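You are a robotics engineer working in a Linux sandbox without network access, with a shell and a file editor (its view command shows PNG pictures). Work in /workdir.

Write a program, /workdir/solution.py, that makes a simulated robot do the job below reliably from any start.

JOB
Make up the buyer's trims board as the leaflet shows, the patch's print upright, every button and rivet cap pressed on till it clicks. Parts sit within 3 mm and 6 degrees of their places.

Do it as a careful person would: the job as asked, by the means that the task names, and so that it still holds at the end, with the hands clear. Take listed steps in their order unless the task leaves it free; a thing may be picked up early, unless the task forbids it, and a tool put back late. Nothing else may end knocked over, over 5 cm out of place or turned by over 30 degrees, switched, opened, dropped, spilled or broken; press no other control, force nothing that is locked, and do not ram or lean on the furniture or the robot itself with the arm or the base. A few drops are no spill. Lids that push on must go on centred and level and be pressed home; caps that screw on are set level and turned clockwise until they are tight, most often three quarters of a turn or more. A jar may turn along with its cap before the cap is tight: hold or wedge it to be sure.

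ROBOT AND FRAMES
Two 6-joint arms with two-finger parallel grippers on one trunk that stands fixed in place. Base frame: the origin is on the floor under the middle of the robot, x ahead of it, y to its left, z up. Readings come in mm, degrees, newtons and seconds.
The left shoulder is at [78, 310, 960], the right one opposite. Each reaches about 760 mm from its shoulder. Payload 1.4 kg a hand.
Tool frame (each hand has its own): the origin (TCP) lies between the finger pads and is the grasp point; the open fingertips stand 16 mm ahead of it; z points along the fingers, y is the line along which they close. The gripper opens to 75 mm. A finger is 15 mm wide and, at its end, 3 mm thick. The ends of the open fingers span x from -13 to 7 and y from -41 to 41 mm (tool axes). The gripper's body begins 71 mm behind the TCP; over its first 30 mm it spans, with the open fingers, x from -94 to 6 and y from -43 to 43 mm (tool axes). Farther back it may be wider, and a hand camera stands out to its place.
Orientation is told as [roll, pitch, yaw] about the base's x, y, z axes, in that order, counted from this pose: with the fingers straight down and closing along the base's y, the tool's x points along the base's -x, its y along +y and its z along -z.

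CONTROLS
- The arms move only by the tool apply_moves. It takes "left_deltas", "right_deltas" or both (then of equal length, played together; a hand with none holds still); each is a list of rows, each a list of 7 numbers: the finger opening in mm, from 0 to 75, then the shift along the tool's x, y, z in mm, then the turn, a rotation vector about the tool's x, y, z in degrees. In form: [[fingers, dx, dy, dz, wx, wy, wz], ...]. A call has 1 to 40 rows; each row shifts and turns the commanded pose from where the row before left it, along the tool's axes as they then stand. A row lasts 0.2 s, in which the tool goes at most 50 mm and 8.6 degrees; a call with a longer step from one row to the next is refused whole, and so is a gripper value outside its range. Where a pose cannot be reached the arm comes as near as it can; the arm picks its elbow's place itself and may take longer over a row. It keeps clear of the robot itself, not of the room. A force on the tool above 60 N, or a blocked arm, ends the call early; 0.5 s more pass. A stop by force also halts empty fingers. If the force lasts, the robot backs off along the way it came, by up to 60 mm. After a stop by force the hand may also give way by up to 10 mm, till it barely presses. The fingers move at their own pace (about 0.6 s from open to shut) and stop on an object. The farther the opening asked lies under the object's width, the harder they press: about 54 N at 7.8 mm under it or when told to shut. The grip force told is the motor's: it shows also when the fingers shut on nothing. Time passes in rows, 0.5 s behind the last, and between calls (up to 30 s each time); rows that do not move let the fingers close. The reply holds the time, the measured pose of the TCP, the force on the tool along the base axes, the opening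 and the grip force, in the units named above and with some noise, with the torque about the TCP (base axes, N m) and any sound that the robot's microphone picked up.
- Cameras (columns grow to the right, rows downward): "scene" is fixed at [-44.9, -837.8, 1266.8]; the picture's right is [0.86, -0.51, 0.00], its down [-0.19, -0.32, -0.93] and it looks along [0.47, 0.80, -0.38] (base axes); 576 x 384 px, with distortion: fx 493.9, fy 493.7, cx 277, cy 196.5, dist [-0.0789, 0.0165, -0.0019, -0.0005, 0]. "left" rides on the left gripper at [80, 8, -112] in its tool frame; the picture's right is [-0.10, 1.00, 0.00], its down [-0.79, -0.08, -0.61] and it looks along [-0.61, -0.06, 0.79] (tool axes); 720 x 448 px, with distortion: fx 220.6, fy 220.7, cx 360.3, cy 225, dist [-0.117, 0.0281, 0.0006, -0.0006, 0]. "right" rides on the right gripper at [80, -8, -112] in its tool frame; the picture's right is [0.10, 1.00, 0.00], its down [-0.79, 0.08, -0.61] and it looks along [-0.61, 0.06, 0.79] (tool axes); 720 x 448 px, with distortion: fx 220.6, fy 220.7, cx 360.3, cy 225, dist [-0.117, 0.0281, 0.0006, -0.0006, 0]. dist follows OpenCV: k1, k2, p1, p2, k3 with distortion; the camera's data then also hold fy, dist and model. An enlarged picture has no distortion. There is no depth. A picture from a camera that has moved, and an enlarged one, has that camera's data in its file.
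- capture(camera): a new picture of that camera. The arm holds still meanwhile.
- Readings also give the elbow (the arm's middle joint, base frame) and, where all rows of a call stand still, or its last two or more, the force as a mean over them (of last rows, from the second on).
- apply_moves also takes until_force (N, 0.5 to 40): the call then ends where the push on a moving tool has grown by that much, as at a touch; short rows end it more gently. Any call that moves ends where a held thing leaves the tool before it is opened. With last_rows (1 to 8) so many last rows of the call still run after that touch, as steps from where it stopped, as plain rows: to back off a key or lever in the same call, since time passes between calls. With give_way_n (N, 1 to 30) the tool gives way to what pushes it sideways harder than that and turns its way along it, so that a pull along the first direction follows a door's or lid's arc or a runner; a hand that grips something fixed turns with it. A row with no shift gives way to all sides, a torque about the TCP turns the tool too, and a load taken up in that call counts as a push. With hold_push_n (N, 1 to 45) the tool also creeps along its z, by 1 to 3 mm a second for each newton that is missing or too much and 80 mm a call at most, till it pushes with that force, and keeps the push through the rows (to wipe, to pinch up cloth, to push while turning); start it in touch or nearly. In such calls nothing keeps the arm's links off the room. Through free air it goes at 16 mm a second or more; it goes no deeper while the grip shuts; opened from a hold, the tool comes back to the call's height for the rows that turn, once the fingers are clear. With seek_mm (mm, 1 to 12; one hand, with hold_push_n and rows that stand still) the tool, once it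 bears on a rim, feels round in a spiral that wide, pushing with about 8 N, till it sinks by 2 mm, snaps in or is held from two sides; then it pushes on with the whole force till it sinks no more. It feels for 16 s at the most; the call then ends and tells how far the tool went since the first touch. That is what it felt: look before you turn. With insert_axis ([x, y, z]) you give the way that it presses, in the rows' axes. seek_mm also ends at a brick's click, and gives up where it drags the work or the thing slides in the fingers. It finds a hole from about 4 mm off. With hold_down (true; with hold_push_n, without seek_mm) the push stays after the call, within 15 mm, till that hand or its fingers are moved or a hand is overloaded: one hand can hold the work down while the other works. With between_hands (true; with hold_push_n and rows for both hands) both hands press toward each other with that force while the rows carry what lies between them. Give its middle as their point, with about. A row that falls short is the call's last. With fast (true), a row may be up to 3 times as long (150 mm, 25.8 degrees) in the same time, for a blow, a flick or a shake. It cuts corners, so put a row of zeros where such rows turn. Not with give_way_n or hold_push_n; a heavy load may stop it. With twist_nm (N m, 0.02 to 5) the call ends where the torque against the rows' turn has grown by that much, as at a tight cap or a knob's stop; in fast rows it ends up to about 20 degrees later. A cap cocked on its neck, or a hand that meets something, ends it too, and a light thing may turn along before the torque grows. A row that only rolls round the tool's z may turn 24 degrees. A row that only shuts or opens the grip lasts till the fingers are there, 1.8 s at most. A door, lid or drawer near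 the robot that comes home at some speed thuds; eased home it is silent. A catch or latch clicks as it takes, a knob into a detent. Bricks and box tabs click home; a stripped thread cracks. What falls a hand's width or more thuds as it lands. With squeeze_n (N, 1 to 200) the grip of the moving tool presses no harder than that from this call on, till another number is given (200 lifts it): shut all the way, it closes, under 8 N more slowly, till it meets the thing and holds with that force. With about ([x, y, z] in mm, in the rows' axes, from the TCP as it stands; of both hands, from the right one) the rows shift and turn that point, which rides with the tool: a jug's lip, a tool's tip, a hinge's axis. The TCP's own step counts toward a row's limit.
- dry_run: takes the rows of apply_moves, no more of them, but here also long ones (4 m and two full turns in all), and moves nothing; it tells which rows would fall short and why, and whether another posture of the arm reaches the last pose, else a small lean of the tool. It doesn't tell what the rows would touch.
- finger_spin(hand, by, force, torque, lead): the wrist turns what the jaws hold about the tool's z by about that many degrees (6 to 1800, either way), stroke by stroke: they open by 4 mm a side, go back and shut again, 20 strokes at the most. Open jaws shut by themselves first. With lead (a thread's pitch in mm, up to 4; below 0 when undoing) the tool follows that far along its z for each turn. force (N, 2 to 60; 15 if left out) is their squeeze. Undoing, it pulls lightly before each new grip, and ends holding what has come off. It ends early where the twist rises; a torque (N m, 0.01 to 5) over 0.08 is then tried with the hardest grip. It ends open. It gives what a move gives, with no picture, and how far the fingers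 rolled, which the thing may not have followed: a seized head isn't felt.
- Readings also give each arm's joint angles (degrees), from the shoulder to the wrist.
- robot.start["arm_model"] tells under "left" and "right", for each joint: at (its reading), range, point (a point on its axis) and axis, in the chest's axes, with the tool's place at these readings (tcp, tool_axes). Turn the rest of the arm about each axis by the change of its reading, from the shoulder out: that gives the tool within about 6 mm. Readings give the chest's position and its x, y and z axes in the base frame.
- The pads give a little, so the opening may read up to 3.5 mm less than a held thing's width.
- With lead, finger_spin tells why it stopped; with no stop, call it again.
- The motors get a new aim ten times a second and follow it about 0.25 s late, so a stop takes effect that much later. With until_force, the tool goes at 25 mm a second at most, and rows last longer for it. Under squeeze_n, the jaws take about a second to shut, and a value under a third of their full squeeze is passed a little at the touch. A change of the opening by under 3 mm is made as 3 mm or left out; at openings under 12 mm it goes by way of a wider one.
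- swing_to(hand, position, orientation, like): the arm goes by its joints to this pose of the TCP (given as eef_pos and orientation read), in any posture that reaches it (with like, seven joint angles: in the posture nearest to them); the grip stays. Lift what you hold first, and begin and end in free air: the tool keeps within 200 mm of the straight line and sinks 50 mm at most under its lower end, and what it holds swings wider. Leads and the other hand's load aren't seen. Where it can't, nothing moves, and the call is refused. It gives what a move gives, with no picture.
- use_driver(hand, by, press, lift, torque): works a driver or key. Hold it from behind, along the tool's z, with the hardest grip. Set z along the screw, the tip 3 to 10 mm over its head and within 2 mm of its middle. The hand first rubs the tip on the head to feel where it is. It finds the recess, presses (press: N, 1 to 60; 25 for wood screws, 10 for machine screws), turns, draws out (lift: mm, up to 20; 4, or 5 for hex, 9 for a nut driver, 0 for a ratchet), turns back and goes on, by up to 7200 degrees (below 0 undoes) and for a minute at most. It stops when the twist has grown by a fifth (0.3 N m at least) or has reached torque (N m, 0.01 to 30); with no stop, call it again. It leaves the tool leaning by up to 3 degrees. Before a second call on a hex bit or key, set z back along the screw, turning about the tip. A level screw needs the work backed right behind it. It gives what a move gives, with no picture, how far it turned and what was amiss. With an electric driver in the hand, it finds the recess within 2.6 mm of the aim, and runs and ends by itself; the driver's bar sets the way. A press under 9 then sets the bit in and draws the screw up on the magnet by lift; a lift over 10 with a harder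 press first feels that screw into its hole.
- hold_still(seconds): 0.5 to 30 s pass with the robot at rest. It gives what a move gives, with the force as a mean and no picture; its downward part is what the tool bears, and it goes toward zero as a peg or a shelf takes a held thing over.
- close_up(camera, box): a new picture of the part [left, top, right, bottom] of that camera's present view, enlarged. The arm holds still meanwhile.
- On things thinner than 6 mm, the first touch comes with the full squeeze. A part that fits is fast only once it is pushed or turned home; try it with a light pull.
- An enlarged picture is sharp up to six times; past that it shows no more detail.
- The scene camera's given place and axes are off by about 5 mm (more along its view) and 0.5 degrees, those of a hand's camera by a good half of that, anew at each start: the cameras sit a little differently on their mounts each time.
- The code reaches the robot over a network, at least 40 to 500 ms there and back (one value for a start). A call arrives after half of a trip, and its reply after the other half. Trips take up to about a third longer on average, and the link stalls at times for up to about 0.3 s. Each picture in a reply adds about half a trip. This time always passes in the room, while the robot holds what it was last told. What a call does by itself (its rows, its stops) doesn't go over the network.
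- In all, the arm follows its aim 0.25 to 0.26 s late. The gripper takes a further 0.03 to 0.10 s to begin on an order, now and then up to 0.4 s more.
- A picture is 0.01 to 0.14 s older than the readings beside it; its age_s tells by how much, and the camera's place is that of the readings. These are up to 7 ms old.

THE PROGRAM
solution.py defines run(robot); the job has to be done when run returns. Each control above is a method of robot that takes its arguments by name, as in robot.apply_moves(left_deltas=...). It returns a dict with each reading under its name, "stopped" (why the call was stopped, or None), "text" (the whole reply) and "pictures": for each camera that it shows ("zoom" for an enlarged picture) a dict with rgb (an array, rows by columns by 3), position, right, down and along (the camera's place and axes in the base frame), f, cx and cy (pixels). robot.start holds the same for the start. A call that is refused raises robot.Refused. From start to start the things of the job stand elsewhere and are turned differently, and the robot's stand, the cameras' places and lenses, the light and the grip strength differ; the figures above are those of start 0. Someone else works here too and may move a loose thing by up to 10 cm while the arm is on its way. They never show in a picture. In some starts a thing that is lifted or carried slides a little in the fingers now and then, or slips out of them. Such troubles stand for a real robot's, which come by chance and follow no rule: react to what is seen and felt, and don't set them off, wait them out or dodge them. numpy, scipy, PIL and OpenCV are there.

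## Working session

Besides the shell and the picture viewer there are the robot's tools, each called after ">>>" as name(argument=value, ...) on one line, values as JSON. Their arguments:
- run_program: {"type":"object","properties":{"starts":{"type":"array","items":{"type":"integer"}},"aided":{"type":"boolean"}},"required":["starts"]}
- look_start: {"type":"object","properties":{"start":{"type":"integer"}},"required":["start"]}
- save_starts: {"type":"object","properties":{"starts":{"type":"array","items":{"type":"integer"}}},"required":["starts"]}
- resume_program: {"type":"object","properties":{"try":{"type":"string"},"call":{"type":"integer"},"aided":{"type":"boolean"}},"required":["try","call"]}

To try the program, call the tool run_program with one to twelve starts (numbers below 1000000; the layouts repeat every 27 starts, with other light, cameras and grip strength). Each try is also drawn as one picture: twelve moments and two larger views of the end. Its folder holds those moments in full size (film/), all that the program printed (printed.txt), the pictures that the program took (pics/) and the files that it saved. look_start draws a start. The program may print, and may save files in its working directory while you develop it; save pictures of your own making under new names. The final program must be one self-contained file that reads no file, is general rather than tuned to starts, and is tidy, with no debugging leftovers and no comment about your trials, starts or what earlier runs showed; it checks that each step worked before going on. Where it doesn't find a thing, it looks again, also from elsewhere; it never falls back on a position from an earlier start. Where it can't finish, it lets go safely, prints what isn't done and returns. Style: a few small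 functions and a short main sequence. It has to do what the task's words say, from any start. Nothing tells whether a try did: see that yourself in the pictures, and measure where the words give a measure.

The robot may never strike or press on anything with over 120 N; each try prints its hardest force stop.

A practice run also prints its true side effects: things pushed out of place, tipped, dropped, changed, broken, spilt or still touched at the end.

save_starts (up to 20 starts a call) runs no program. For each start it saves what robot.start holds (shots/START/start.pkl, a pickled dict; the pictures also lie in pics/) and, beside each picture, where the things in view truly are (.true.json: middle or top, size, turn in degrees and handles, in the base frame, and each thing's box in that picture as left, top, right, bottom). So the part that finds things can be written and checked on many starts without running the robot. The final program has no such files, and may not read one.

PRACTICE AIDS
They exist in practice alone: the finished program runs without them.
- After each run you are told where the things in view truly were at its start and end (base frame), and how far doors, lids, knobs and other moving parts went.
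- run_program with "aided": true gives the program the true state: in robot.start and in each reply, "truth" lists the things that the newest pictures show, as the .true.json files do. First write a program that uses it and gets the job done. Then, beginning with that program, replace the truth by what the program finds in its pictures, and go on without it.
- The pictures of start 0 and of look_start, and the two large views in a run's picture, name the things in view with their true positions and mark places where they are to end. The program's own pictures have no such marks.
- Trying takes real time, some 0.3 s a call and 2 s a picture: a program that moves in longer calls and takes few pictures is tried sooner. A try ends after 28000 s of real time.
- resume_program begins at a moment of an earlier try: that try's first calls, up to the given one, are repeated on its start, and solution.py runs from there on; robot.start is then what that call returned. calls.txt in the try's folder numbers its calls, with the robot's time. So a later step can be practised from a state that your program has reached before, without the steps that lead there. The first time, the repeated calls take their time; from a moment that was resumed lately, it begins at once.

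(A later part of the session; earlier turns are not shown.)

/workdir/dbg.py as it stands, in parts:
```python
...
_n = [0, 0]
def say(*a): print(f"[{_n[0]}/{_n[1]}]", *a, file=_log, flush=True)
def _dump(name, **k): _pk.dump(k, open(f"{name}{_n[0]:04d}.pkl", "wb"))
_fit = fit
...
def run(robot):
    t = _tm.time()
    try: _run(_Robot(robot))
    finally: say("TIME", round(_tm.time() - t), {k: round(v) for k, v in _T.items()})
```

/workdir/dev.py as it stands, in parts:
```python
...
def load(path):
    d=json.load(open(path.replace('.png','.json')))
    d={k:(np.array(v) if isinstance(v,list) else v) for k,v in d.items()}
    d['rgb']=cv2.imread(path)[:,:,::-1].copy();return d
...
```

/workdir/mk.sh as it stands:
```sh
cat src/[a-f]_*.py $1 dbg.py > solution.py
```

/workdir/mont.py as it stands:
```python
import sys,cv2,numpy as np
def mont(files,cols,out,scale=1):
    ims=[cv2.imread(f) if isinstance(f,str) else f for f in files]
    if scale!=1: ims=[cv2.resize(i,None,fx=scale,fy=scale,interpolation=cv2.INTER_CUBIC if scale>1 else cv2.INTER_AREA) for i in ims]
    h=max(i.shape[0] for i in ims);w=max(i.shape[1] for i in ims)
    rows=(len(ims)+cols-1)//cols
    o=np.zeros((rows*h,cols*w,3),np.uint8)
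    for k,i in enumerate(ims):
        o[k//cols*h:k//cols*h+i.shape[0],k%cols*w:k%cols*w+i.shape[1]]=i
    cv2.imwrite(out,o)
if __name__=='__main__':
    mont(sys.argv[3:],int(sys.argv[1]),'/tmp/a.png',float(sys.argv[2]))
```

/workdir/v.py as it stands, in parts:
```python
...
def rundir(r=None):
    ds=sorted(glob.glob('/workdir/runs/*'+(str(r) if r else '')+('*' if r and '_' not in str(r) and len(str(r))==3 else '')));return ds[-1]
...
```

```bash
cd /workdir && cat src/d_arm.py src/e_handle.py
```

```text
# ---------------------------------------------------------------- the arms

LINKS = np.array([20, 264, 252.2, 74, 0, 0])
JOINT_AXES = np.eye(3)[[2, 1, 1, 1, 2, 0]]
JOINT_STIFFNESS = np.array([80, 80, 80, 10, 10, 10]) * 1000 * np.radians(1) ** 2
FINGERS_DOWN = np.diag([-1.0, 1, -1])
WRIST_TO_TOOL = pose((166.3, 0, -44), axes=turn((0, 90, 0)))
TIP = np.array([6.0, 0, 15.5])
OPEN = 75.0


def line(start, end, step):
    way = inverse(start) @ end
    count = int(max(length(way[:3, 3]) / step, length(turn_of(way)) / 8) + 0.999)
    return [start @ part_of(way, k / count) for k in range(1, count + 1)]


def hand_axes(yaw, tilt):
    """The tool's axes with the fingers leaning forward and closing along a level line."""
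    return turn(UP * yaw) @ turn((0, -tilt, 0)) @ FINGERS_DOWN


def camera_pose(picture):
    axes = Rotation.from_matrix(np.transpose([picture[key] for key in ("right", "down", "along")]))
    return pose(picture["position"], axes=axes.as_matrix())


class Arm:
    """One arm with its camera. `read` is the tool's pose by the motors, `tool` the same set level by the camera."""

    def __init__(self, robot, side):
        self.robot, self.side = robot, side
        self.base = np.add(robot.start["chest position"], (60, 300 if side == "left" else -300, 0))
        self.lens = robot.start["pictures"][side]
        self.clicked = False
        self.note(robot.start)
        self.mount = self.told_mount = inverse(self.read) @ camera_pose(self.lens)
        self.aim, self.lean, self.opening = self.read, np.eye(4), OPEN
        self.trail = np.zeros(6)
        self.load = self.held = None

    @property
    def tool(self):
        return self.read @ self.lean

    def note(self, reply):
        angles = Rotation.from_euler("xyz", reply[self.side + "_orientation"], degrees=True)
        self.read = pose(reply[self.side + "_eef_pos"], axes=angles.as_matrix() @ FINGERS_DOWN)
        self.width, self.force = reply[self.side + "_grip_width"], np.array(reply[self.side + "_contact_force"])
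        self.clicked |= any(word in reply["text"].partition("heard")[2] for word in ("snap", "click"))
        if reply["stopped"]:
            self.aim = self.read
            raise Trouble(f"the {self.side} arm {reply['stopped']}")

    def pose_at(self, joints):
        frame = pose(self.base)
        for angle, axis, link in zip(joints, JOINT_AXES, LINKS):
            frame = frame @ pose(axes=turn(axis * angle)) @ pose((link, 0, 0))
        return frame @ WRIST_TO_TOOL

    def joints_for(self, tool):
        """Joint angles for one or many tool poses, and the arm's stretch from shoulder to wrist."""
        wrist = tool @ inverse(WRIST_TO_TOOL)
        x, y, z = (wrist[..., :3, 3] - self.base).T
        swivel = np.arctan2(y, x)
        relative = Rotation.from_rotvec(np.multiply.outer(-swivel, UP)) * Rotation.from_matrix(wrist[..., :3, :3])
        pitch, wag, roll = relative.as_euler("YZX").T
        out, down = np.hypot(x, y) - LINKS[0] - LINKS[3] * np.cos(pitch), -z - LINKS[3] * np.sin(pitch)
        stretch, (upper, fore) = np.hypot(out, down), LINKS[1:3]
        elbow = np.arccos(np.clip((stretch ** 2 - upper ** 2 - fore ** 2) / (2 * upper * fore), -1, 1))
        shoulder = np.arctan2(down, out) - np.arctan2(fore * np.sin(elbow), upper + fore * np.cos(elbow))
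        return np.degrees([swivel, shoulder, elbow, pitch - shoulder - elbow, wag, roll]), stretch

    def leeway(self, tool):
        """About how many mm the poses lie inside the arm's range."""
        (_, shoulder, elbow, wrist, _, roll), stretch = self.joints_for(tool)
        return np.min([508 - stretch, 3 * (26 - shoulder), 3 * (150 - elbow), 3 * (99 - wrist), 3 * (113 - abs(roll))], 0)

    def bearing(self, aim, force):
        """The command under which the soft joints exert this force at the given pose."""
        joints = self.joints_for(aim)[0]
        slopes = np.array([(self.pose_at(joints + step) - self.pose_at(joints - step))[:3, 3] for step in np.eye(6) / 2])
        return self.pose_at(joints + slopes @ force / JOINT_STIFFNESS)

    def follow(self, aims, rest=1):
        """Plays the commanded poses, one a row."""
        rows = []
        for aim in aims + [aims[-1] if aims else self.aim] * rest:
            step = inverse(self.aim) @ aim
            rows.append(np.r_[self.opening, step[:3, 3], turn_of(step)].tolist())
            self.aim = aim
        for first in range(0, len(rows), 40):
            self.note(self.robot.apply_moves(**{self.side + "_deltas": rows[first:first + 40]}))

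    def rise(self, height):
        free = shifted(self.aim, UP * min(height, 15))
        self.follow(line(self.aim, free, 3) + line(free, shifted(self.aim, UP * height), 12))

    def grip(self, opening, squeeze=200):
        self.opening = float(opening)
        rows = [[self.opening, 0, 0, 0, 0, 0, 0]] * 3
        self.note(self.robot.apply_moves(**{self.side + "_deltas": rows}, squeeze_n=squeeze))

    def travel(self, tool):
        aim = tool @ inverse(self.lean)
        angles = Rotation.from_matrix(aim[:3, :3] @ FINGERS_DOWN).as_euler("xyz", degrees=True)
        try:
            reply = self.robot.swing_to(hand=self.side, position=aim[:3, 3].tolist(), orientation=angles.tolist())
        except self.robot.Refused as refusal:
            raise Trouble(f"the {self.side} arm found no way: {refusal}")
        self.aim = aim
        self.note(reply)
        self.follow([])

    def come_down(self, tool, height=12.0):
        """Reaches the pose with every joint turning the same way each time, so that friction repeats."""
        aim = self.pose_at(self.joints_for(tool @ inverse(self.lean))[0] + self.trail)
        above = shifted(aim, UP * height)
        if self.leeway(np.array([aim, above])).min() < -4:
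            raise Trouble(f"the {self.side} arm cannot reach there")
        joints = self.joints_for(above)[0]
        ways = np.where(self.joints_for(aim)[0] - joints < -0.02, -1, 1)
        wound = self.pose_at(joints - 1.5 * ways)
        clear = shifted(self.aim, UP * max(above[2, 3] - self.aim[2, 3], 0))
        self.follow(line(self.aim, clear, 8) + line(clear, wound, 15) + [wound] * 2
                    + [self.pose_at(joints - part * ways) for part in (1, 0.5, 0)] + line(above, aim, 2), 2)

    def learn_trail(self, share):
        """Notes how far the joints have come to rest behind their command."""
        self.trail += share * (self.joints_for(self.aim)[0] - self.joints_for(self.read)[0] - self.trail)

    def look(self, *regions):
        """One enlarged view for each set of points, with the gripper masked out."""
        lens, pictures = self.lens, []
        size = np.array(lens["rgb"].shape[1::-1])
        matrix = np.array([[lens["f"], 0, lens["cx"]], [0, lens.get("fy", lens["f"]), lens["cy"]], [0, 0, 1]])
        for points in regions:
            local = carry(inverse(self.tool @ self.mount), points)
            rays = np.clip(local / np.maximum(local[:, 2:], 1), -2, 2)
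            pixels = cv2.projectPoints(rays, np.zeros(3), np.zeros(3), matrix, lens.get("dist"))[0][:, 0].clip(0, size)
            half = np.maximum(np.ptp(pixels, axis=0) / 2, size / 12)
            middle = ((pixels.min(0) + pixels.max(0)) / 2).clip(half, size - half)
            box = np.r_[middle - half, middle + half].round().astype(int).tolist()
            pictures.append(self.robot.close_up(camera=self.side, box=box)["pictures"]["zoom"])
        self.read = camera_pose(pictures[-1]) @ inverse(self.told_mount)
        views = [View(picture, self.tool @ self.mount) for picture in pictures]
        for view in views:
            for piece in self.gripper():
                view.hide(carry(self.tool, piece))
        return views

    def gripper(self):
        """Convex pieces that enclose the fingers and the gripper's body, in the tool's frame."""
        sections = [(16, -5, 2.5), (-3, -21, 6), (-45, -60, 32), (-75, -95, 45)]
        pieces = [[(x, y, z) for x in (8, -95) for y in (-70, 70) for z in (-68, -130)]]
        for side in (-1, 1):
            rings = [[(x, side * (self.width / 2 + y), z) for x in (7, back) for y in (0, thick)]
                     for z, back, thick in sections]
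            pieces += [low + high for low, high in zip(rings, rings[1:])]
        return pieces

    def level(self, frame):
        """Takes the thing's plane as level, corrects `tool` for it and returns the thing's corrected pose."""
        pivot = pose(self.tool[:3, 3])
        correction = pivot @ pose(axes=turn(np.degrees(np.cross(frame[:3, 2], UP)))) @ inverse(pivot)
        self.lean = inverse(self.read) @ correction @ self.tool
        return correction @ frame

    def calibrate(self):
        """Finds where the camera truly sits from the open fingertips, seen against changing backgrounds."""
        tips = [TIP + (0, side * (self.width / 2 + 2.15), 0) for side in (-1, 1)]
        brightest = [0, 0]
        for count, tilt in enumerate((2, 9, 16, 23, 30, 5, 12), 1):
            self.travel(pose(self.base + (230, 0, 20), axes=hand_axes(0, tilt)))
            views = self.look(*[carry(self.tool, [tip]) for tip in tips])
            planes = []
            for k, (view, tip) in enumerate(zip(views, tips)):
                view.rgb = brightest[k] = np.maximum(view.rgb, brightest[k])
                view.camera = self.mount
                ray = fingertip(view, tip, tip * (0, 1.02, -0.5))
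                planes.append(np.eye(3) - np.outer(ray, ray))
            offsets = np.concatenate([plane @ (tip - self.mount[:3, 3]) for plane, tip in zip(planes, tips)])
            error, miss = np.linalg.lstsq(np.vstack(planes), offsets, rcond=None)[:2]
            if count >= 3 and miss[0] < 0.15 and length(error) < 18:
                self.mount = shifted(self.mount, error)
                return
        raise Trouble(f"the {self.side} fingertips were not found")


# ---------------------------------------------------------------- finding, taking and setting down

PAD = np.array([3.0, 0, 12.5])
FINGER_END = np.array([(7.0, 0, 16), (-4, 0, 16)])
LIFT = 70.0


def surroundings(shape, frame, margin):
    outline = shape.outline + unit(shape.outline) * margin * 1.4
    return carry(frame, np.vstack([at_height(outline, z) for z in (0, shape.height)]))


def glance(arm, shape, frame, margin):
    view = arm.look(surroundings(shape, frame, margin + 3))[0]
    if arm.load and arm.load.when_held is not shape:
        view.hide(surroundings(arm.load, arm.tool @ arm.held, 1))
    return view


def candidates(arm, shape, guess, reach, twist):
    """Places where the thing may lie, each with a view that shows it well."""
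    view = glance(arm, shape, guess, reach)
    if reach <= 8:
        yield guess, view
    for frame in search(view, shape, guess, max(reach, 8), twist, 4):
        yield frame, view if reach < shape.width else glance(arm, shape, frame, 15)


def locate(arm, shape, guess, reach, twist=8):
    """The thing's pose, looked for within reach of the guess and turned from it by twist at most."""
    slack = (10, 10, 10, 0.01, 0.01, 0.01) if shape.round else (30, 30, 30, 3, 3, 20)
    best, best_quality = None, 0.6
    for frame, view in candidates(arm, shape, guess, reach, twist):
        frame, quality = fit([view], shape, frame, min(reach, shape.width / 4, 12), slack)
        if twist >= 90:
            frame, quality = fit([view], shape, right_way_round(view, shape, frame), 3, slack)
        if quality > best_quality:
            best, best_quality = frame, quality
        if quality > 0.75:
            break
    if best is None:
        raise Trouble(f"the {shape.name} is not where it was expected")
    return best


def facing(arm, shape, frame):
    """A round thing counts as turned the way that the arm points."""
    x, y = (frame[:3, 3] - arm.base)[:2]
    return pose(frame[:3, 3], np.degrees(np.arctan2(y, x))) if shape.round else frame


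def grip_on(shape, yaw, tilt):
    """The tool's pose in the frame of the thing that it grips."""
    axes = hand_axes(yaw, tilt)
    return pose(shape.grip_point - axes @ PAD, axes=axes)


def overhang(grip):
    """How far the fingertips reach below the thing that they grip."""
    return max(-carry(grip, FINGER_END)[:, 2].min(), 0)


def home_in(arm, wanted, look, tolerance, points=(TIP,), height=12.0):
    """Comes down on the wanted pose, which look() sees anew each time, till the tool's points miss it by little."""
    for count in range(8):
        arm.come_down(wanted, height)
        wanted = look()
        miss = length((carry(inverse(wanted) @ arm.tool, points) - points) / tolerance).max()
        say('  miss', (carry(inverse(wanted) @ arm.tool, points) - points)[0], round(miss, 2))
        arm.learn_trail(1.0 if miss > 2 else 0.6)
        if miss < 1 + count / 5:
            return wanted
    raise Trouble(f"the {arm.side} hand does not come to rest where it should")


def check_load(arm):
    """Measures anew how the load sits in the fingers."""
    shape, frame = arm.load.when_held, arm.tool @ arm.held
    if arm.width < shape.width - 7:
        raise Trouble(f"the {shape.name} is not in the fingers")
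    slack = (1.5, 1.5, 3, 0.01, 0.01, 0.01) if shape.round else (5, 5, 5, 5, 5, 5)
    frame, quality = fit([glance(arm, shape, frame, 4)], shape, frame, 3, slack)
    arm.held = inverse(arm.tool) @ frame
    say(f'  held q{quality:.2f}', arm.held[:3, 3], round(slope_of(frame), 1), arm.width)


def take(arm, shape, frame, grip):
    """Picks up the thing, over which the hand already hovers."""
    def look(height):
        nonlocal frame
        frame = locate(arm, shape, frame, 8)
        frame = facing(arm, shape, frame if shape.round else arm.level(frame))
        return shifted(frame @ grip, UP * height)

    clear = shape.height - shape.grip_point[2] + 9
    tips = [PAD + (0, side * shape.width / 2, 0) for side in (-1, 1)]
    arm.grip(min(shape.width + 16, OPEN))
    above = home_in(arm, shifted(facing(arm, shape, frame) @ grip, UP * clear), lambda: look(clear), 3, tips)
    home_in(arm, shifted(above, -UP * clear), lambda: look(0), (1.8, 2.2, 1.2), tips, clear + 10)
    place = carry(inverse(arm.tool), frame[:3, 3])
    arm.grip(shape.shut_to, shape.squeeze)
    arm.load, arm.held = shape, pose(place * (1, 0, 1), axes=grip[:3, :3].T)
    arm.rise(LIFT)


def lower_onto(arm, seat, look, peg):
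    """Lowers the load till its holes are over the pegs of the seat, whose pose look() sees anew."""
    def above(seat, height=peg + 2.5):
        return shifted(facing(arm, shape, seat), UP * height) @ inverse(arm.held)

    shape = arm.load
    check_load(arm)
    for _ in range(5):
        wanted = home_in(arm, above(seat), lambda: above(look()), (0.9, 0.9, 2), carry(arm.held, shape.holes))
        sink = peg + 3 - overhang(inverse(arm.held))
        arm.come_down(shifted(wanted, -UP * sink), sink + 12)
        seat = look()
        check_load(arm)
        miss = carry(inverse(seat) @ arm.tool @ arm.held, shape.holes) - shape.holes
        say('  lowered', miss[[0, -1]].ravel(), arm.force, arm.clicked)
        if arm.clicked or miss[:, 2].max() < peg - 1.8 and length(miss[:, :2]).max() < 2.2:
            return
    raise Trouble(f"the {shape.name} does not go over its pins")


def push_home(arm, forces):
    """Presses straight down where the hand rests, harder and harder till a click is heard."""
    rest = arm.aim
    for force in forces:
        if not arm.clicked:
            arm.follow(line(arm.aim, arm.bearing(rest, -UP * force), 4), 2)
            say('  push', force, arm.force, arm.read[:3, 3])
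    if arm.aim is not rest:
        arm.follow(line(arm.aim, rest, 6))


def touch_down(arm, tool):
    """Lowers the hand, from a little above the pose, till it bears on something."""
    arm.come_down(shifted(tool, UP * 18))
    free_lag = (arm.read - arm.aim)[2, 3]
    for _ in range(14):
        arm.follow(line(arm.aim, shifted(arm.aim, -UP * 4), 2))
        if (arm.read - arm.aim)[2, 3] > free_lag + 4:
            return


def let_go(arm):
    arm.grip(min(max(arm.width, arm.load.width) + 10, OPEN))
    arm.load = None
    arm.rise(45)
```

```bash
cd /workdir && cat src/f_job.py
```

```text
# ---------------------------------------------------------------- the bench

TILTS = np.arange(0, 41, 5)
OUT_OF_REACH = 1000.0
DETOUR = 25.0
CARD_HEIGHT = 11.5
CELL = 5.0
STANDS = (BOARD, REST, TRAY)
BARE_SPOTS = {BOARD: (-4, 30, 0), REST: (16, 9, 9), TRAY: (0, 22, 9)}


class Part:
    """A thing to mount. It lies at `slot` in the frame of `stand` and belongs at `seat` on the board."""

    def __init__(self, shape, stand, slot, seat, peg, colour=None):
        self.shape, self.stand, self.slot, self.seat, self.peg = shape, stand, pose(slot), pose(seat), peg
        self.tone = shape.tone if colour is None else tone(colour)
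        self.clicks = seat[2] > 0
        self.loose = self.seated = self.done = False


def leaflet():
    """The parts in the order in which they go on."""
    samples = [(POCKET, (62, -36), (22, -24)), (PATCH, (62, 53), (55, 55)), (ZIP, (-19, 0), (-40, 6)), (FLY, (-83, 0), (-94, 6))]
    buttons = zip((GOLD, SILVER, BLACK, RED), (25, -75, 75, -25), (60, 24, -12, -48))
    caps = zip([(-75, -5), (-25, -5), (25, -5), (75, -5), (-25, 50), (25, 50)],
               [(-40, 73), (-40, -61), (26.5, 55), (83.5, 55), (3, -6), (41, -6)])
    spools = [(-75, -6, (170, 115, 30)), (75, -54, (35, 60, 100))]
    return ([Part(shape, REST, (*slot, 17), (*seat, 0), 9.6) for shape, slot, seat in samples]
            + [Part(shape, TRAY, (x, -60, 17), (-94, y, 4), 5.6) for shape, x, y in buttons]
            + [Part(CAP, TRAY, (*slot, 17), (*seat, 4), 5.6) for slot, seat in caps]
            + [Part(SPOOL, TRAY, (x, 50, 9), (92, y, 0), 27, colour) for x, y, colour in spools])


class Bench:
    """The arms, the parts, and where the board and the two trays were last seen."""

    def __init__(self, robot):
        self.arms = [Arm(robot, "left"), Arm(robot, "right")]
        self.parts, self.places, self.busy = leaflet(), {}, None
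        self.slid = {stand: np.zeros(3) for stand in STANDS}

    def engage(self, arm):
        """Makes this the working arm and draws the other one back."""
        if self.busy not in (None, arm):
            outward = np.sign(self.busy.base[1])
            self.busy.travel(pose(self.busy.base + (190, outward * 160, 40), axes=hand_axes(outward * 40, 10)))
        self.busy = arm
        return arm

    def overlook(self, place, choice=0):
        """Brings a camera high over the place, at one of several viewpoints, and returns its arm."""
        arms = sorted(self.arms, key=lambda arm: (not arm.load, length((place - arm.base)[:2])))
        arm = self.engage(arms[0])
        x, y = (place - arm.base)[:2]
        swivel, height = [(0, 60), (25, 100), (-25, 20)][choice]
        yaw = np.degrees(np.arctan2(y, x)) + swivel
        out = np.clip(np.hypot(x, y) - 110, 230, 400)
        arm.travel(pose(arm.base + turn(UP * yaw) @ (out, 0, height), axes=hand_axes(yaw - swivel, 25)))
        return arm

    def seek(self, shape, guess, reach, twist):
        """Looks for the thing from one viewpoint after the other."""
        for choice in range(3):
            arm = self.overlook(guess[:3, 3], choice)
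            try:
                return locate(arm, shape, guess, reach, twist)
            except Trouble:
                continue
        raise Trouble(f"the {shape.name} is not to be seen")

    def see(self, stand, reach=8):
        """The stand's pose in a new picture from the working arm, which is levelled by it."""
        try:
            self.places[stand] = self.busy.level(locate(self.busy, stand, self.places[stand], reach, 8 + reach / 5))
        except Trouble:
            if reach > 100:
                raise
            return self.see(stand, 130 if reach > 8 else 35)
        return self.places[stand]

    def survey(self):
        """Finds the board, then the sample rest to its left and the rivet tray to its right."""
        ahead = pose(np.mean([arm.base for arm in self.arms], axis=0) + (400, 10, -210))
        self.places[BOARD] = self.seek(BOARD, ahead, 320, 90)
        beside = pose(self.see(BOARD)[:3, 3] - UP * CARD_HEIGHT, -90)
        for stand, side in ((REST, 1), (TRAY, -1)):
            self.places[stand] = self.seek(stand, shifted(beside, (0, side * 290, 0)), 220, 60)
            self.see(stand)
        say('survey', [(self.places[s][:3, 3].round(), round(yaw_of(self.places[s]))) for s in STANDS])
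        self.sort_colours()

    def sort_colours(self):
        """Tells by their colours which button and which spool waits where on the tray."""
        tray = self.places[TRAY]
        view = glance(self.busy, TRAY, tray, 10)
        towards = unit(carry(inverse(tray), view.camera[:3, 3]) * (1, 1, 0))
        for shapes, patch in (((GOLD, SILVER, BLACK, RED), at_height(circle(5.5, 12), 10)),
                              ((SPOOL,), [towards * 12 + UP * z for z in range(8, 24)])):
            group = [part for part in self.parts if part.shape in shapes]
            seen = [(part.slot, tone(view.colours(view.project(carry(tray @ part.slot, patch))[None]).mean((0, 1))))
                    for part in group]
            say('tones', np.array([t for _, t in seen]).ravel())
            best = min(itertools.permutations(seen), key=lambda order: sum(
                length((shade - part.tone) / (1, 0.15, 0.15)) ** 2 for part, (_, shade) in zip(group, order)))
            for part, (slot, _) in zip(group, best):
                if part.slot is not slot: say('SWAPPED', part.shape.name)
                part.slot = slot

    def bare_table(self, stand):
        """Points on the table round the stand, seen from above, and at which of them nothing stands."""
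        arm = self.overlook(self.places[stand][:3, 3])
        frame = self.see(stand, 35)
        steps = np.arange(-400, 401, CELL)
        points = at_height(np.stack(np.meshgrid(steps, steps), -1), -CARD_HEIGHT * (stand is BOARD)) + frame[:3, 3]
        view = glance(arm, stand, frame, 300)
        pixels = view.project(points)
        tones, shown = cv2.medianBlur(tone(view.colours(pixels)), 3), view.shows(pixels)
        gap = (abs(carry(inverse(frame), points)[..., :2]) - stand.outline.max(0)).max(-1)
        table = np.median(tones[shown & (gap > 20) & (gap < 90)], axis=0)
        bare = shown & (likeness(tones, table, (0.6, 0.03, 0.035)) > 0.5)
        _dump('bare', rgb=view.colours(pixels).astype(np.uint8), bare=bare, gap=gap)
        return points, bare, gap

    def efforts(self, shape, frame):
        """For each arm and each way to grip the thing at this pose, how awkward that is."""
        rows = []
        for arm in self.arms:
            tools = facing(arm, shape, levelled(frame)) @ grips(shape)
            room = np.minimum(arm.leeway(tools) - 8, arm.leeway(shifted(tools, UP * LIFT)))
            strain = np.tile((abs(TILTS - 8) / 12) ** 3, len(shape.grip_yaws)) + (25 / (room.clip(0) + 4)) ** 2
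            rows.append(np.where(room > 0, strain, OUT_OF_REACH))
        return np.array(rows)

    def ends(self, part, places):
        return [self.efforts(part.shape, frame) for frame in (places[part.stand] @ part.slot, places[BOARD] @ part.seat)]

    def work_left(self, places):
        """How awkward the parts that are still to be mounted are, with the stands at these places."""
        pairs = [self.ends(part, places) for part in self.parts if not part.done]
        return sum(min((start + end).min(), start.min() + end.min() + DETOUR) for start, end in pairs)

    def draw_near(self, stand):
        """Slides the stand over bare table to where the arms reach its parts, if that is worth it."""
        def work(way):
            return self.work_left({**self.places, stand: shifted(self.places[stand], way)}) + length(way) / 5

        worth = work(np.zeros(3)) - 25
        say('work', stand.name, round(worth + 25))
        if min(work(way) for way in at_height(np.vstack([circle(60, 8), circle(140, 8)]), 0)) > worth:
            return
        points, bare, gap = self.bare_table(stand)
        footprint = np.float32(gap < 12)
        blocked = cv2.filter2D(np.float32(~bare & (gap > 22)), -1, footprint) > 6
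        middle = np.array(gap.shape) // 2
        cells = [cell for cell in np.argwhere(~blocked[::4, ::4]) * 4 if length(cell - middle) * CELL < 220
                 and not blocked[tuple(np.int32(np.linspace(middle, cell, 20)).T)].any()]
        way = min((points[tuple(cell)] - points[tuple(middle)] for cell in cells), key=work)
        say('best way', way, round(work(way)), len(cells))
        if work(way) < worth:
            self.slide(stand, way)

    def fingertip_poses(self, *places):
        """The arm that reaches all the places best with its shut fingertips, and its poses there."""
        options = []
        for arm, tilt in itertools.product(self.arms, TILTS[1:]):
            axes = hand_axes(0, tilt)
            tools = np.array([facing(arm, CAP, pose(place)) @ pose(-axes @ TIP, axes=axes) for place in places])
            room = min(arm.leeway(tools).min() - 8, arm.leeway(shifted(tools, UP * LIFT)).min())
            if room > 0:
                options.append((abs(tilt - 10) + 100 / (room + 4) + 12 * (arm is not self.busy), arm, tools))
        if not options:
            raise Trouble("neither arm reaches there")
        return min(options, key=lambda option: option[0])[1:]

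    def put_finger_on(self, arm, tool, stand, point):
        """Sets the shut fingertips lightly on a point of the stand."""
        def look(reach=8):
            return pose(carry(self.see(stand, reach), point) + UP * 4 - tool[:3, :3] @ TIP, axes=tool[:3, :3])

        self.engage(arm).travel(shifted(tool, UP * LIFT))
        arm.grip(0, 20)
        arm.come_down(shifted(home_in(arm, look(35), look, (1.2, 1.2, 3)), -UP * 6), 18)

    def slide(self, stand, way):
        """Slides the stand with the fingertips pressed on a bare spot of it."""
        spot, force = BARE_SPOTS[stand], 8.0
        for _ in range(4):
            place = carry(self.places[stand], spot)
            arm, (tool, _) = self.fingertip_poses(place, place + way)
            self.put_finger_on(arm, tool, stand, spot)
            start, rest = self.places[stand][:3, 3], arm.aim
            upright = inverse(facing(arm, CAP, rest)) @ rest
            load = (0.4 * unit(way) - UP) * force
            for step in line(rest, shifted(rest, way), 25):
                rest = facing(arm, CAP, step) @ upright
                arm.follow(line(arm.aim, arm.bearing(rest, load), 5))
                skid = carry(arm.tool, TIP) - carry(self.see(stand, 35), spot)
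                say('  slide', skid, self.places[stand][:3, 3] - start, round(yaw_of(self.places[stand])), arm.force, (arm.read - rest)[:3, 3])
                if length(skid[:2]) > 7:
                    force += 6
                    break
            arm.follow(line(arm.aim, arm.read, 5))
            arm.rise(45)
            moved = (self.see(stand, 35)[:3, 3] - start) * (1, 1, 0)
            self.slid[stand] += moved
            way = way - moved
            say('slid', stand.name, moved, 'left', way)
            arm.rise(LIFT - 45)
            if length(way) < 20:
                return

    def free_spot(self, shape, start, end):
        """A pose on bare table that suits a grip from start and another one on to end."""
        points, bare, _ = self.bare_table(BOARD)
        room = cv2.distanceTransform(np.uint8(bare), cv2.DIST_L2, 3)[::5, ::5] * CELL - shape.radius
        spots = [(pose(place, yaw), 200 / min(space, 50) + length(place - self.places[BOARD][:3, 3]) / 50)
                 for place, space in zip(points[::5, ::5][room > 12], room[room > 12])
                 for yaw in range(0, 1 if shape.round else 360, 20)
                 if min(length((place - arm.base)[:2]) for arm in self.arms) < 480]
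        best, least = None, OUT_OF_REACH
        for spot, effort in spots:
            there = self.efforts(shape, spot) * 3
            effort += (start + there).min() + (there + end).min()
            if effort < least:
                best, least = spot, effort
        if best is None:
            raise Trouble(f"there is no room to set the {shape.name} down")
        say('spot', best[:3, 3], round(yaw_of(best)), least, len(spots))
        return best

    def fetch(self, part, arm, grip):
        """Picks the part up."""
        shape, frame = part.shape, levelled(self.places[part.stand] @ part.slot)
        self.engage(arm).travel(shifted(facing(arm, shape, frame) @ grip, UP * LIFT))
        if part.loose:
            frame = locate(arm, shape, frame, 40, 25)
            grip = shifted(grip, UP * max(overhang(grip) - 0.3, 0))
        elif shape.round:
            frame = locate(arm, shape, self.see(part.stand, 35) @ part.slot, 10)
        else:
            frame = locate(arm, shape, frame, 35, 15)
        take(arm, shape, frame if shape.round else arm.level(frame), grip)

    def lay_down(self, part, spot):
        """Sets the load down on the table."""
        arm = self.busy
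        tool = facing(arm, part.shape, spot) @ inverse(arm.held)
        arm.travel(shifted(tool, UP * (LIFT + 10)))
        touch_down(arm, tool)
        part.stand, part.slot, part.loose = BOARD, inverse(self.places[BOARD]) @ arm.tool @ arm.held, True
        let_go(arm)
        arm.rise(40)

    def set_on(self, part):
        """Sets the load on its seat and checks that it stays there."""
        arm = self.busy
        seat = facing(arm, part.shape, levelled(self.places[BOARD]) @ part.seat)
        arm.travel(shifted(seat @ inverse(arm.held), UP * LIFT))
        arm.clicked = False
        lower_onto(arm, self.see(BOARD, 35) @ part.seat, lambda: self.see(BOARD) @ part.seat, part.peg)
        if part.clicks:
            push_home(arm, (4, 9, 15))
        part.stand, part.slot, part.loose = BOARD, part.seat, True
        let_go(arm)
        self.check_seat(part)
        part.done = arm.clicked or not part.clicks

    def check_seat(self, part):
        seat = self.see(BOARD) @ part.seat
        try:
            error = inverse(seat) @ locate(self.busy, part.shape, seat, 4)
        finally:
            self.busy.rise(LIFT - 45)
        say('  seat', error[:3, 3], turn_of(error))
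        part.seated = length(carry(error, part.shape.holes) - part.shape.holes).max() < 4
        if not part.seated:
            raise Trouble(f"the {part.shape.name} is not on its seat")

    def press(self, part):
        """Presses a button or cap that sits on its pin home with the shut fingertips."""
        top = carry(part.seat, UP * part.shape.height)
        arm, (tool,) = self.fingertip_poses(carry(self.places[BOARD], top))
        arm.clicked = False
        self.put_finger_on(arm, tool, BOARD, top)
        push_home(arm, (5, 10, 16, 24, 33, 44))
        arm.rise(45)
        part.done = arm.clicked
        self.check_seat(part)

    def move(self, part):
        """Carries the part to its seat or, if no one grip serves for that, to a free spot on the way."""
        start, end = self.ends(part, self.places)
        spot = None
        if (start + end).min() > start.min() + end.min() + DETOUR:
            spot = self.free_spot(part.shape, start, end)
            end = self.efforts(part.shape, spot) * 3
        arm, way = np.unravel_index((start + end).argmin(), start.shape)
        say('=====', part.shape.name, part.seat[:2, 3], self.arms[arm].side, 'yaw', part.shape.grip_yaws[way // len(TILTS)], 'tilt', TILTS[way % len(TILTS)], round((start + end).min(), 1))
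        if (start + end).min() >= OUT_OF_REACH:
            raise Trouble(f"the {part.shape.name} is out of reach")
        self.fetch(part, self.arms[arm], grips(part.shape)[way])
        if spot is None:
            self.set_on(part)
        else:
            self.lay_down(part, spot)

    def mount(self, part):
        for _ in range(4):
            try:
                self.press(part) if part.seated else self.move(part)
            except Trouble as trouble:
                say('TROUBLE', trouble)
                print(trouble)
                if self.busy.load:
                    let_go(self.busy)
                self.busy.rise(40)
                return
            if part.done:
                return


@functools.cache
def grips(shape):
    return np.array([grip_on(shape, yaw, tilt) for yaw in shape.grip_yaws for tilt in TILTS])


def run(robot):
    bench = Bench(robot)
    for arm in bench.arms:
        bench.engage(arm).calibrate()
    bench.survey()
    for stand in STANDS:
        bench.draw_near(stand)
    for part in bench.parts:
        bench.mount(part)
    for stand in STANDS[::-1]:
        if length(bench.slid[stand]) > 20:
            bench.slide(stand, -bench.slid[stand])
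    bench.engage(None)
    print("not done:", [part.shape.name for part in bench.parts if not part.done])
```

```bash
cd /workdir && python3 - <<'E'
s=open('dbg.py').read()
s=s.replace('def _dump(name, **k): _pk.dump(k, open(f"{name}{_n[0]:04d}.pkl", "wb"))','def _dump(tag, **k): _pk.dump(k, open(f"{tag}{_n[0]:04d}.pkl", "wb"))')
s=s.replace('''    finally: say("TIME"''','''    except Exception:
        import traceback; tb = traceback.format_exc(); say(tb); print("CRASH", tb[-250:])
    finally: say("TIME"''')
open('dbg.py','w').write(s)
E
sh mk.sh mainS.py && python3 -c "import solution" && python3 plan0.py | head -40; cat v.py w.py z.py; df -h . | tail -1; du -sh runs
```

```text
 0 B[541  96]  -95 R[518 409]  -70 Y[ 462 -188]  10  15 PQ-  10  pins r 520-732 tray 333-498
 1 B[448  88]  161 R[546 394]  -84 Y[ 523 -170] -Qr  10 P-r   0  pins r 465-636 tray 421-542
 2 B[414 114]  163 R[418 424]  -80 Y[ 542 -174]   0   0   0   0  pins r 464-629 tray 444-554
 3 B[590 -61]  -93 R[556 244]  -85 Y[ 494 -358]  35 -Qr PQ- -Qr  pins r 494-680 tray 378-499
 4 B[438 222]  -87 R[338 520] -110 Y[448 -64]   0   0   0   0  pins r 539-755 tray 383-524
 5 B[501  56]  -78 R[430 366]  -65 Y[ 582 -236]   0   5  40  10  pins r 480-665 tray 450-599
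 6 B[520  43]  147 R[547 320] -113 Y[ 395 -228] -Qr -Qr  20   0  pins r 496-655 tray 279-409
 7 B[531  94]  -95 R[569 383]  -84 Y[ 509 -177]  15  15 PQ-  10  pins r 511-723 tray 371-552
 8 B[431 125]  167 R[546 397] -100 Y[ 480 -140]  20  10 P-r   0  pins r 478-653 tray 353-539
 9 B[352 -28]   79 R[538 263]  -91 Y[ 372 -297] --r --r P-r --r  pins r 287-505 tray 235-389
10 B[544 -25] -105 R[604 246] -108 Y[ 465 -323]  25  30 PQr  25  pins r 454-665 tray 325-483
11 B[451 104] -176 R[566 389]  -65 Y[ 418 -165]  20  15 P-r  10  pins r 463-664 tray 295-465
12 B[ 562 -124]  -97 R[608 196] -134 Y[ 458 -402] P-r -Qr PQ- -Qr  pins r 446-630 tray 337-484
13 B[502 105]  -87 R[491 417] -127 Y[ 501 -193]  15   5 ---   5  pins r 500-706 tray 362-539
14 B[543 -37]   89 R[626 255] -103 Y[ 512 -317] -Qr --r P-r --r  pins r 454-644 tray 376-525
15 B[425 101]  164 R[598 345] -111 Y[ 426 -160]  30  25 P-r   5  pins r 458-630 tray 297-479
16 B[450  56]  -88 R[580 342]  -95 Y[ 553 -259]  20  15 P-r   5  pins r 428-635 tray 401-582
17 B[440 125]  175 R[482 431]  -86 Y[ 448 -124]  10   0   0   0  pins r 477-666 tray 368-485
18 B[427 149]   13 R[504 447] -106 Y[ 476 -127] --r --r --- ---  pins r 476-679 tray 358-536
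19 B[346 136]  170 R[474 379]  -90 Y[ 434 -209]   0   0   0   0  pins r 441-606 tray 288-474
20 B[450 -10]   13 R[453 260]  -86 Y[ 517 -274] --r --r  10 --r  pins r 380-584 tray 382-531
21 B[403 108]  162 R[366 417]  -87 Y[ 549 -144]   0   0   0   0  pins r 454-616 tray 440-583
22 B[499 137]   -5 R[479 423] -109 Y[ 548 -156]   5   0 ---   0  pins r 523-715 tray 442-574
23 B[544 129]  -95 R[527 422]  -92 Y[ 535 -141]  15  15 PQ-  10  pins r 543-756 tray 412-584
24 B[457  30]   22 R[462 306]  -71 Y[ 544 -247] --r --r   0 --r  pins r 412-612 tray 432-544
25 B[463 100]   -9 R[417 383] -108 Y[ 408 -143]   0   0  10   0  pins r 475-662 tray 297-462
26 B[420 133]   -9 R[400 444]  -89 Y[ 477 -143]   0   0   0   0  pins r 477-654 tray 374-515
import pickle,glob,time
exec(''.join(open(f).read() for f in sorted(glob.glob('/workdir/src/[a-c]_*.py'))))
from mont import mont
np.set_printoptions(precision=2,suppress=True,linewidth=200)
def cam(p):
    U,_,V=np.linalg.svd(np.array([p['right'],p['down'],p['along']]).T);return pose(p['position'],axes=U@V)
def mk(p): v=View(p,cam(p));v.im=p['rgb'].copy();return v
def draw(v,shape,T,col=(255,0,255)):
    _,P,_=shape.contour(carry(inverse(T),v.camera[:3,3]))
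    for u in v.project(carry(T,P)):
        if abs(u).max()<3000: cv2.circle(v.im,(int(u[0]*16),int(u[1]*16)),8,col,-1,cv2.LINE_AA,4)
def show(vs,cols=3,s=.85): mont([v.im[::-1,::-1,::-1] for v in vs],cols,'/tmp/a.png',s)
import os,sys
SH={s.name:s for s in list(globals().values()) if isinstance(s,Shape)}
def rundir(r=None):
    ds=sorted(glob.glob('/workdir/runs/*'+(str(r) if r else '')+('*' if r and '_' not in str(r) and len(str(r))==3 else '')));return ds[-1]
def loadfit(n,r=None):
    d=pickle.load(open(f'{rundir(r)}/fit{n:04d}.pkl','rb'));vs=[]
    for x in d['views']:
        im=cv2.imdecode(x['png'],1);v=View(dict(rgb=im,f=x['f'],cx=x['c'][0],cy=x['c'][1]),x['camera']);v.free=np.float32(cv2.imdecode(x['free'],0));v.im=im;vs.append(v)
    d['views']=vs;d['shape']=SH[d['name']];return d
def crop(v,s,T,size=300,label='',fill=.6,mask=True):
    Q,P,_=s.contour(carry(inverse(T),v.camera[:3,3]));u=v.project(carry(T,np.vstack([P,Q])));uc=u.clip(0,v.im.shape[1::-1]);c=(uc.min(0)+uc.max(0))/2;sc=size*(fill if s.round else .92)/max(np.ptp(uc,axis=0).max(),20)
    M=np.array([[-sc,0,size/2+sc*c[0]],[0,-sc,size/2+sc*c[1]]]);im=cv2.warpAffine(v.im,M,(size,size),flags=cv2.INTER_CUBIC)
    if mask:
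        m=cv2.warpAffine(v.free,M,(size,size))>.5;im[cv2.dilate(np.uint8(m),np.ones((2,2)))>m]=(255,255,0)
    for p in u@M[:,:2].T+M[:,2]:
        if abs(p).max()<2000: cv2.circle(im,(int(p[0]*16),int(p[1]*16)),10,(0,255,255),-1,cv2.LINE_AA,4)
    cv2.putText(im,label,(3,14),0,.5,(255,0,255),1)
    return im[:,:,::-1]
if __name__=='__main__':
    r=sys.argv[1] if sys.argv[1]!='.' else None;size=int(sys.argv[2]);out=[]
    for n in sys.argv[3:]:
        d=loadfit(int(n),r);out.append(crop(d['views'][-1],d['shape'],d['T'],size,f"{n} q{d['q']:.2f}"))
    mont(out,min(len(out),1800//size),'/tmp/a.png')
from v import *
r=sys.argv[1] if sys.argv[1]!='.' else None;vs=[]
for grp in sys.argv[2:]:
    v=None
    for n in grp.split(','):
        d=loadfit(int(n),r);v=v or d['views'][0];draw(v,d['shape'],d['T0'],(255,255,0));draw(v,d['shape'],d['T']);print(n,d['name'],round(d['q'],2),d['T0'][:3,3].round(),round(yaw_of(d['T0'])),d['T'][:3,3].round(),round(yaw_of(d['T'])),round(slope_of(d['T']),1))
    v.im[cv2.dilate(v.free,np.ones((2,2)))>v.free]=(255,0,0);vs.append(v)
show(vs,min(len(vs),2),1)
from v import *
fs=sorted(glob.glob(rundir(sys.argv[1] if sys.argv[1]!='.' else None)+'/pics/*zoom.png'))
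fs=eval('fs['+sys.argv[3]+']') if len(sys.argv)>3 else fs
s=float(sys.argv[2]);mont([cv2.imread(f)[::-1,::-1] for f in fs],min(len(fs),int(2.5/s)),'/tmp/a.png',s)
/dev/vda        252G  2.1G   80G   3% /
544M	runs
```

View /workdir/start0/pics/000_scene.png

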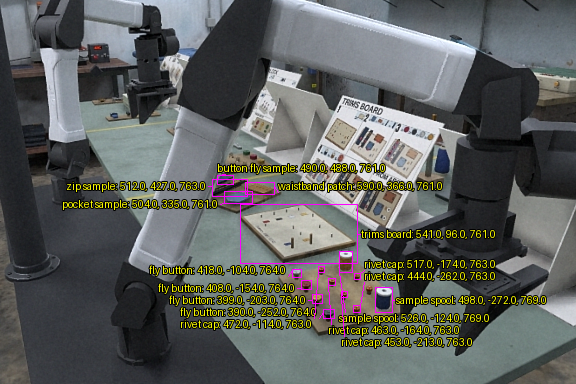

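>>> run_program(starts=[3,7])

```text
start 3: the program ran to its end; ended at 114 s after 88 calls; force stops 0; side effects: none; picture: runs/029_start3/film.png
truly, at the start (base frame, mm): trims board middle [590.0, -61.0, 750.0], turned -93.0 degrees; button fly sample middle [549.0, 328.0, 750.0], turned -85.0 degrees; zip sample middle [555.0, 263.0, 752.0], turned -85.0 degrees; waistband patch middle [613.0, 184.0, 750.0], turned -85.0 degrees; pocket sample middle [521.0, 176.0, 750.0], turned -85.0 degrees; sample spool middle [549.0, -286.0, 758.0], turned -93.0 degrees; sample spool middle [540.0, -436.0, 758.0], turned -93.0 degrees; fly button middle [433.0, -380.0, 753.0], turned -93.0 degrees; fly button middle [439.0, -280.0, 753.0], turned -93.0 degrees; fly button middle [430.0, -430.0, 753.0], turned -93.0 degrees; fly button middle [436.0, -330.0, 753.0], turned -93.0 degrees; rivet cap middle [494.0, -283.0, 752.0], turned -93.0 degrees; rivet cap middle [491.0, -333.0, 752.0], turned -93.0 degrees; rivet cap middle [488.0, -383.0, 752.0], turned -93.0 degrees; rivet cap middle [485.0, -433.0, 752.0], turned -93.0 degrees; rivet cap middle [546.0, -336.0, 752.0], turned -93.0 degrees
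truly, at the end (base frame, mm): trims board middle [592.0, -22.0, 750.0], turned -91.0 degrees; button fly sample middle [549.0, 328.0, 750.0], turned -85.0 degrees; zip sample middle [555.0, 263.0, 752.0], turned -85.0 degrees; waistband patch middle [613.0, 184.0, 750.0], turned -85.0 degrees; pocket sample middle [521.0, 176.0, 750.0], turned -85.0 degrees; sample spool middle [549.0, -286.0, 758.0], turned -93.0 degrees; sample spool middle [540.0, -436.0, 758.0], turned -93.0 degrees; fly button middle [433.0, -380.0, 753.0], turned -93.0 degrees; fly button middle [439.0, -280.0, 753.0], turned -93.0 degrees; fly button middle [430.0, -430.0, 753.0], turned -93.0 degrees; fly button middle [436.0, -330.0, 753.0], turned -93.0 degrees; rivet cap middle [494.0, -283.0, 752.0], turned -93.0 degrees; rivet cap middle [491.0, -333.0, 752.0], turned -93.0 degrees; rivet cap middle [488.0, -383.0, 752.0], turned -93.0 degrees; rivet cap middle [485.0, -433.0, 752.0], turned -93.0 degrees; rivet cap middle [546.0, -336.0, 752.0], turned -93.0 degrees
CRASH         ~~~~~~^^^^^^^^^^^^^^^^^^^^^^^^^^^^^^^^^^^^^^^^^^^^^^^^^^^^^^^^^^^^
  File "solution.py", line 616, in locate
    raise Trouble(f"the {shape.name} is not where it was expected")
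<run_path>.Trouble: the trims board is not where it was expected

start 7: the program ran to its end; ended at 81 s after 83 calls; force stops 0; side effects: trims sample rest is still touched; picture: runs/029_start7/film.png
truly, at the start (base frame, mm): trims board middle [531.0, 94.0, 753.0], turned -95.0 degrees; button fly sample middle [561.0, 466.0, 753.0], turned -84.0 degrees; zip sample middle [568.0, 402.0, 755.0], turned -84.0 degrees; waistband patch middle [629.0, 324.0, 753.0], turned -84.0 degrees; pocket sample middle [535.0, 314.0, 753.0], turned -84.0 degrees; sample spool middle [586.0, -131.0, 761.0], turned -115.0 degrees; sample spool middle [523.0, -267.0, 761.0], turned -115.0 degrees; fly button middle [444.0, -175.0, 756.0], turned -115.0 degrees; fly button middle [486.0, -85.0, 756.0], turned -115.0 degrees; fly button middle [423.0, -221.0, 756.0], turned -115.0 degrees; fly button middle [465.0, -130.0, 756.0], turned -115.0 degrees; rivet board middle [509.0, -178.0, 744.0], turned -115.0 degrees
truly, at the end (base frame, mm): trims board middle [523.0, 77.0, 753.0], turned -96.0 degrees; button fly sample middle [561.0, 466.0, 753.0], turned -84.0 degrees; zip sample middle [568.0, 402.0, 755.0], turned -84.0 degrees; waistband patch middle [629.0, 324.0, 753.0], turned -84.0 degrees; pocket sample middle [535.0, 314.0, 753.0], turned -84.0 degrees; sample spool middle [586.0, -131.0, 761.0], turned -115.0 degrees; sample spool middle [523.0, -267.0, 761.0], turned -115.0 degrees; fly button middle [444.0, -175.0, 756.0], turned -115.0 degrees; fly button middle [486.0, -85.0, 756.0], turned -115.0 degrees; fly button middle [423.0, -221.0, 756.0], turned -115.0 degrees; fly button middle [465.0, -130.0, 756.0], turned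 -115.0 degrees; rivet cap middle [536.0, -108.0, 755.0], turned -115.0 degrees; rivet cap middle [515.0, -153.0, 755.0], turned -115.0 degrees; rivet cap middle [494.0, -199.0, 755.0], turned -115.0 degrees; rivet cap middle [473.0, -244.0, 755.0], turned -115.0 degrees; rivet cap middle [565.0, -176.0, 755.0], turned -115.0 degrees
CRASH         ~~~~~~^^^^^^^^^^^^^^^^^^^^^^^^^^^^^^^^^^^^^^^^^^^^^^^^^^^^^^^^^^^^
  File "solution.py", line 616, in locate
    raise Trouble(f"the {shape.name} is not where it was expected")
<run_path>.Trouble: the sample rest is not where it was expected
```

```bash
cd /workdir && for s in 3 7; do grep -v '^ \|^Trace\|^$\|^During' runs/029_start$s/log.txt | cut -c1-220; done
```

```text
[7/45] survey [(array([591., -62., 742.]), -93), (array([558., 244., 726.]), -86), (array([ 496., -356.,  724.]), -93)]
[7/46] tones [ 6.13  0.1   0.18  6.15  0.01 -0.01  5.8   0.01 -0.02  5.61  0.37 -0.04]
[7/46] tones [ 5.27  0.12  0.25  4.87 -0.01 -0.14]
[7/46] work trims board 4278
[8/50] best way [ 0. 40.  0.] 3337 7
[10/56]   miss [-5.59 -7.3  -5.57] 7.88
[11/58]   miss [-3.74  0.17 -0.36] 3.12
[12/60]   miss [-0.35  1.03 -0.  ] 0.91
[13/63]   slide [ 2.34 10.55  0.89] [-0.1   8.71 -1.96] -91 [-3.6 -5.8 10.3] [ 5.76 -1.4  11.87]
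[14/66] slid trims board [2.92 7.15 0.  ] left [-2.92 32.85  0.  ]
[16/73]   miss [ 0.98 -3.69 -1.49] 3.22
[17/75]   miss [1.26 0.08 2.16] 1.28
[18/77]   miss [-2.23 -0.74 -0.7 ] 1.97
[19/79]   miss [0.45 0.67 0.76] 0.72
[20/82]   slide [2.31 1.87 1.  ] [-4.5  14.17 -3.27] -91 [-5.1 -8.2 17.6] [ 2.52 -0.98  9.79]
[21/84]   slide [2.48 2.28 1.19] [-3.81 33.1  -3.47] -90 [-3.4 -7.1 15. ] [4.27 1.77 9.47]
[24/88] Traceback (most recent call last):
<run_path>.Trouble: the trims board is not where it was expected
<run_path>.Trouble: the trims board is not where it was expected
[24/88] TIME 84 {'swing_to': 10, 'n_swing_to': 15, 'apply_moves': 47, 'n_apply_moves': 34, 'close_up': 23, 'n_close_up': 39}
[7/45] survey [(array([534.,  95., 740.]), -97), (array([572., 377., 726.]), -85), (array([ 510., -176.,  728.]), -113)]
[7/46] tones [ 5.9   0.09  0.2   6.57 -0.    0.01  5.16 -0.   -0.    5.7   0.32 -0.02]
[7/46] tones [ 5.06  0.16  0.17  4.76 -0.04 -0.1 ]
[7/46] work trims board 2242
[8/52] best way [-20. -20.   0.] 1218 13
[10/58]   miss [-4.5  -3.12 -8.5 ] 5.37
[11/60]   miss [-2.41 -0.34 -0.88] 2.05
[12/62]   miss [-1.12 -0.08 -1.55] 1.07
[13/65]   slide [-1.59 -0.03  1.78] [-5.4  -8.43 -1.37] -97 [ 4.5  0.5 11.6] [ 5.42 -3.05 12.85]
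[14/67]   slide [-1.33  0.05  1.64] [-11.45 -19.76  -1.42] -98 [ 6.4 -0.1 11.2] [ 9.03 -4.81 12.81]
[15/70] slid trims board [ -9.1  -19.44   0.  ] left [-10.9   -0.56   0.  ]
[15/71] work sample rest 2207
[16/75] best way [-80.   0.   0.] 1221 16
[20/83] Traceback (most recent call last):
<run_path>.Trouble: the sample rest is not where it was expected
<run_path>.Trouble: the sample rest is not where it was expected
<run_path>.Trouble: the sample rest is not where it was expected
[20/83] TIME 66 {'swing_to': 12, 'n_swing_to': 17, 'apply_moves': 29, 'n_apply_moves': 29, 'close_up': 21, 'n_close_up': 37}
```

```bash
cd /workdir && cat > b.py <<'E'
from v import *
out=[]
for r in sys.argv[1:]:
  for f in sorted(glob.glob(rundir(r)+'/bare*.pkl')):
    d=pickle.load(open(f,'rb'));im=d['rgb'].copy();m=im.copy();m[~d['bare']]=m[~d['bare']]*0.4+np.array([150,0,0]);m[abs(d['gap'])<3]=(255,255,0)
    for x in (im,m): out.append(cv2.resize(x.transpose(1,0,2)[::-1,::-1,::-1],None,fx=2.5,fy=2.5,interpolation=cv2.INTER_NEAREST))
mont(out,4,'/tmp/a.png')
E
python3 b.py 029_start3 029_start7; cp /tmp/a.png /tmp/b.png; python3 w.py 029_start3 21 22 23 24; cp /tmp/a.png /tmp/c.png;  python3 w.py 029_start7 17 18 19 20
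```

```text
21 trims board 0.86 [593. -20. 735.] -91 [590. -21. 735.] -90 0.0
22 trims board 0.41 [606.  -5. 735.] -87 [602. -18. 737.] -87 1.5
23 trims board 0.27 [606.  -5. 735.] -87 [607. -12. 735.] -82 1.7
24 trims board 0.31 [ 610. -149.  735.] -90 [ 599. -156.  739.] -91 0.4
17 sample rest 0.72 [580. 383. 726.] -85 [573. 381. 728.] -85 0.2
18 sample rest 0.53 [573. 381. 728.] -85 [572. 380. 725.] -85 0.6
19 sample rest 0.31 [581. 381. 728.] -81 [581. 387. 726.] -85 1.8
20 sample rest 0.29 [585. 385. 728.] -85 [581. 386. 726.] -85 1.7
```

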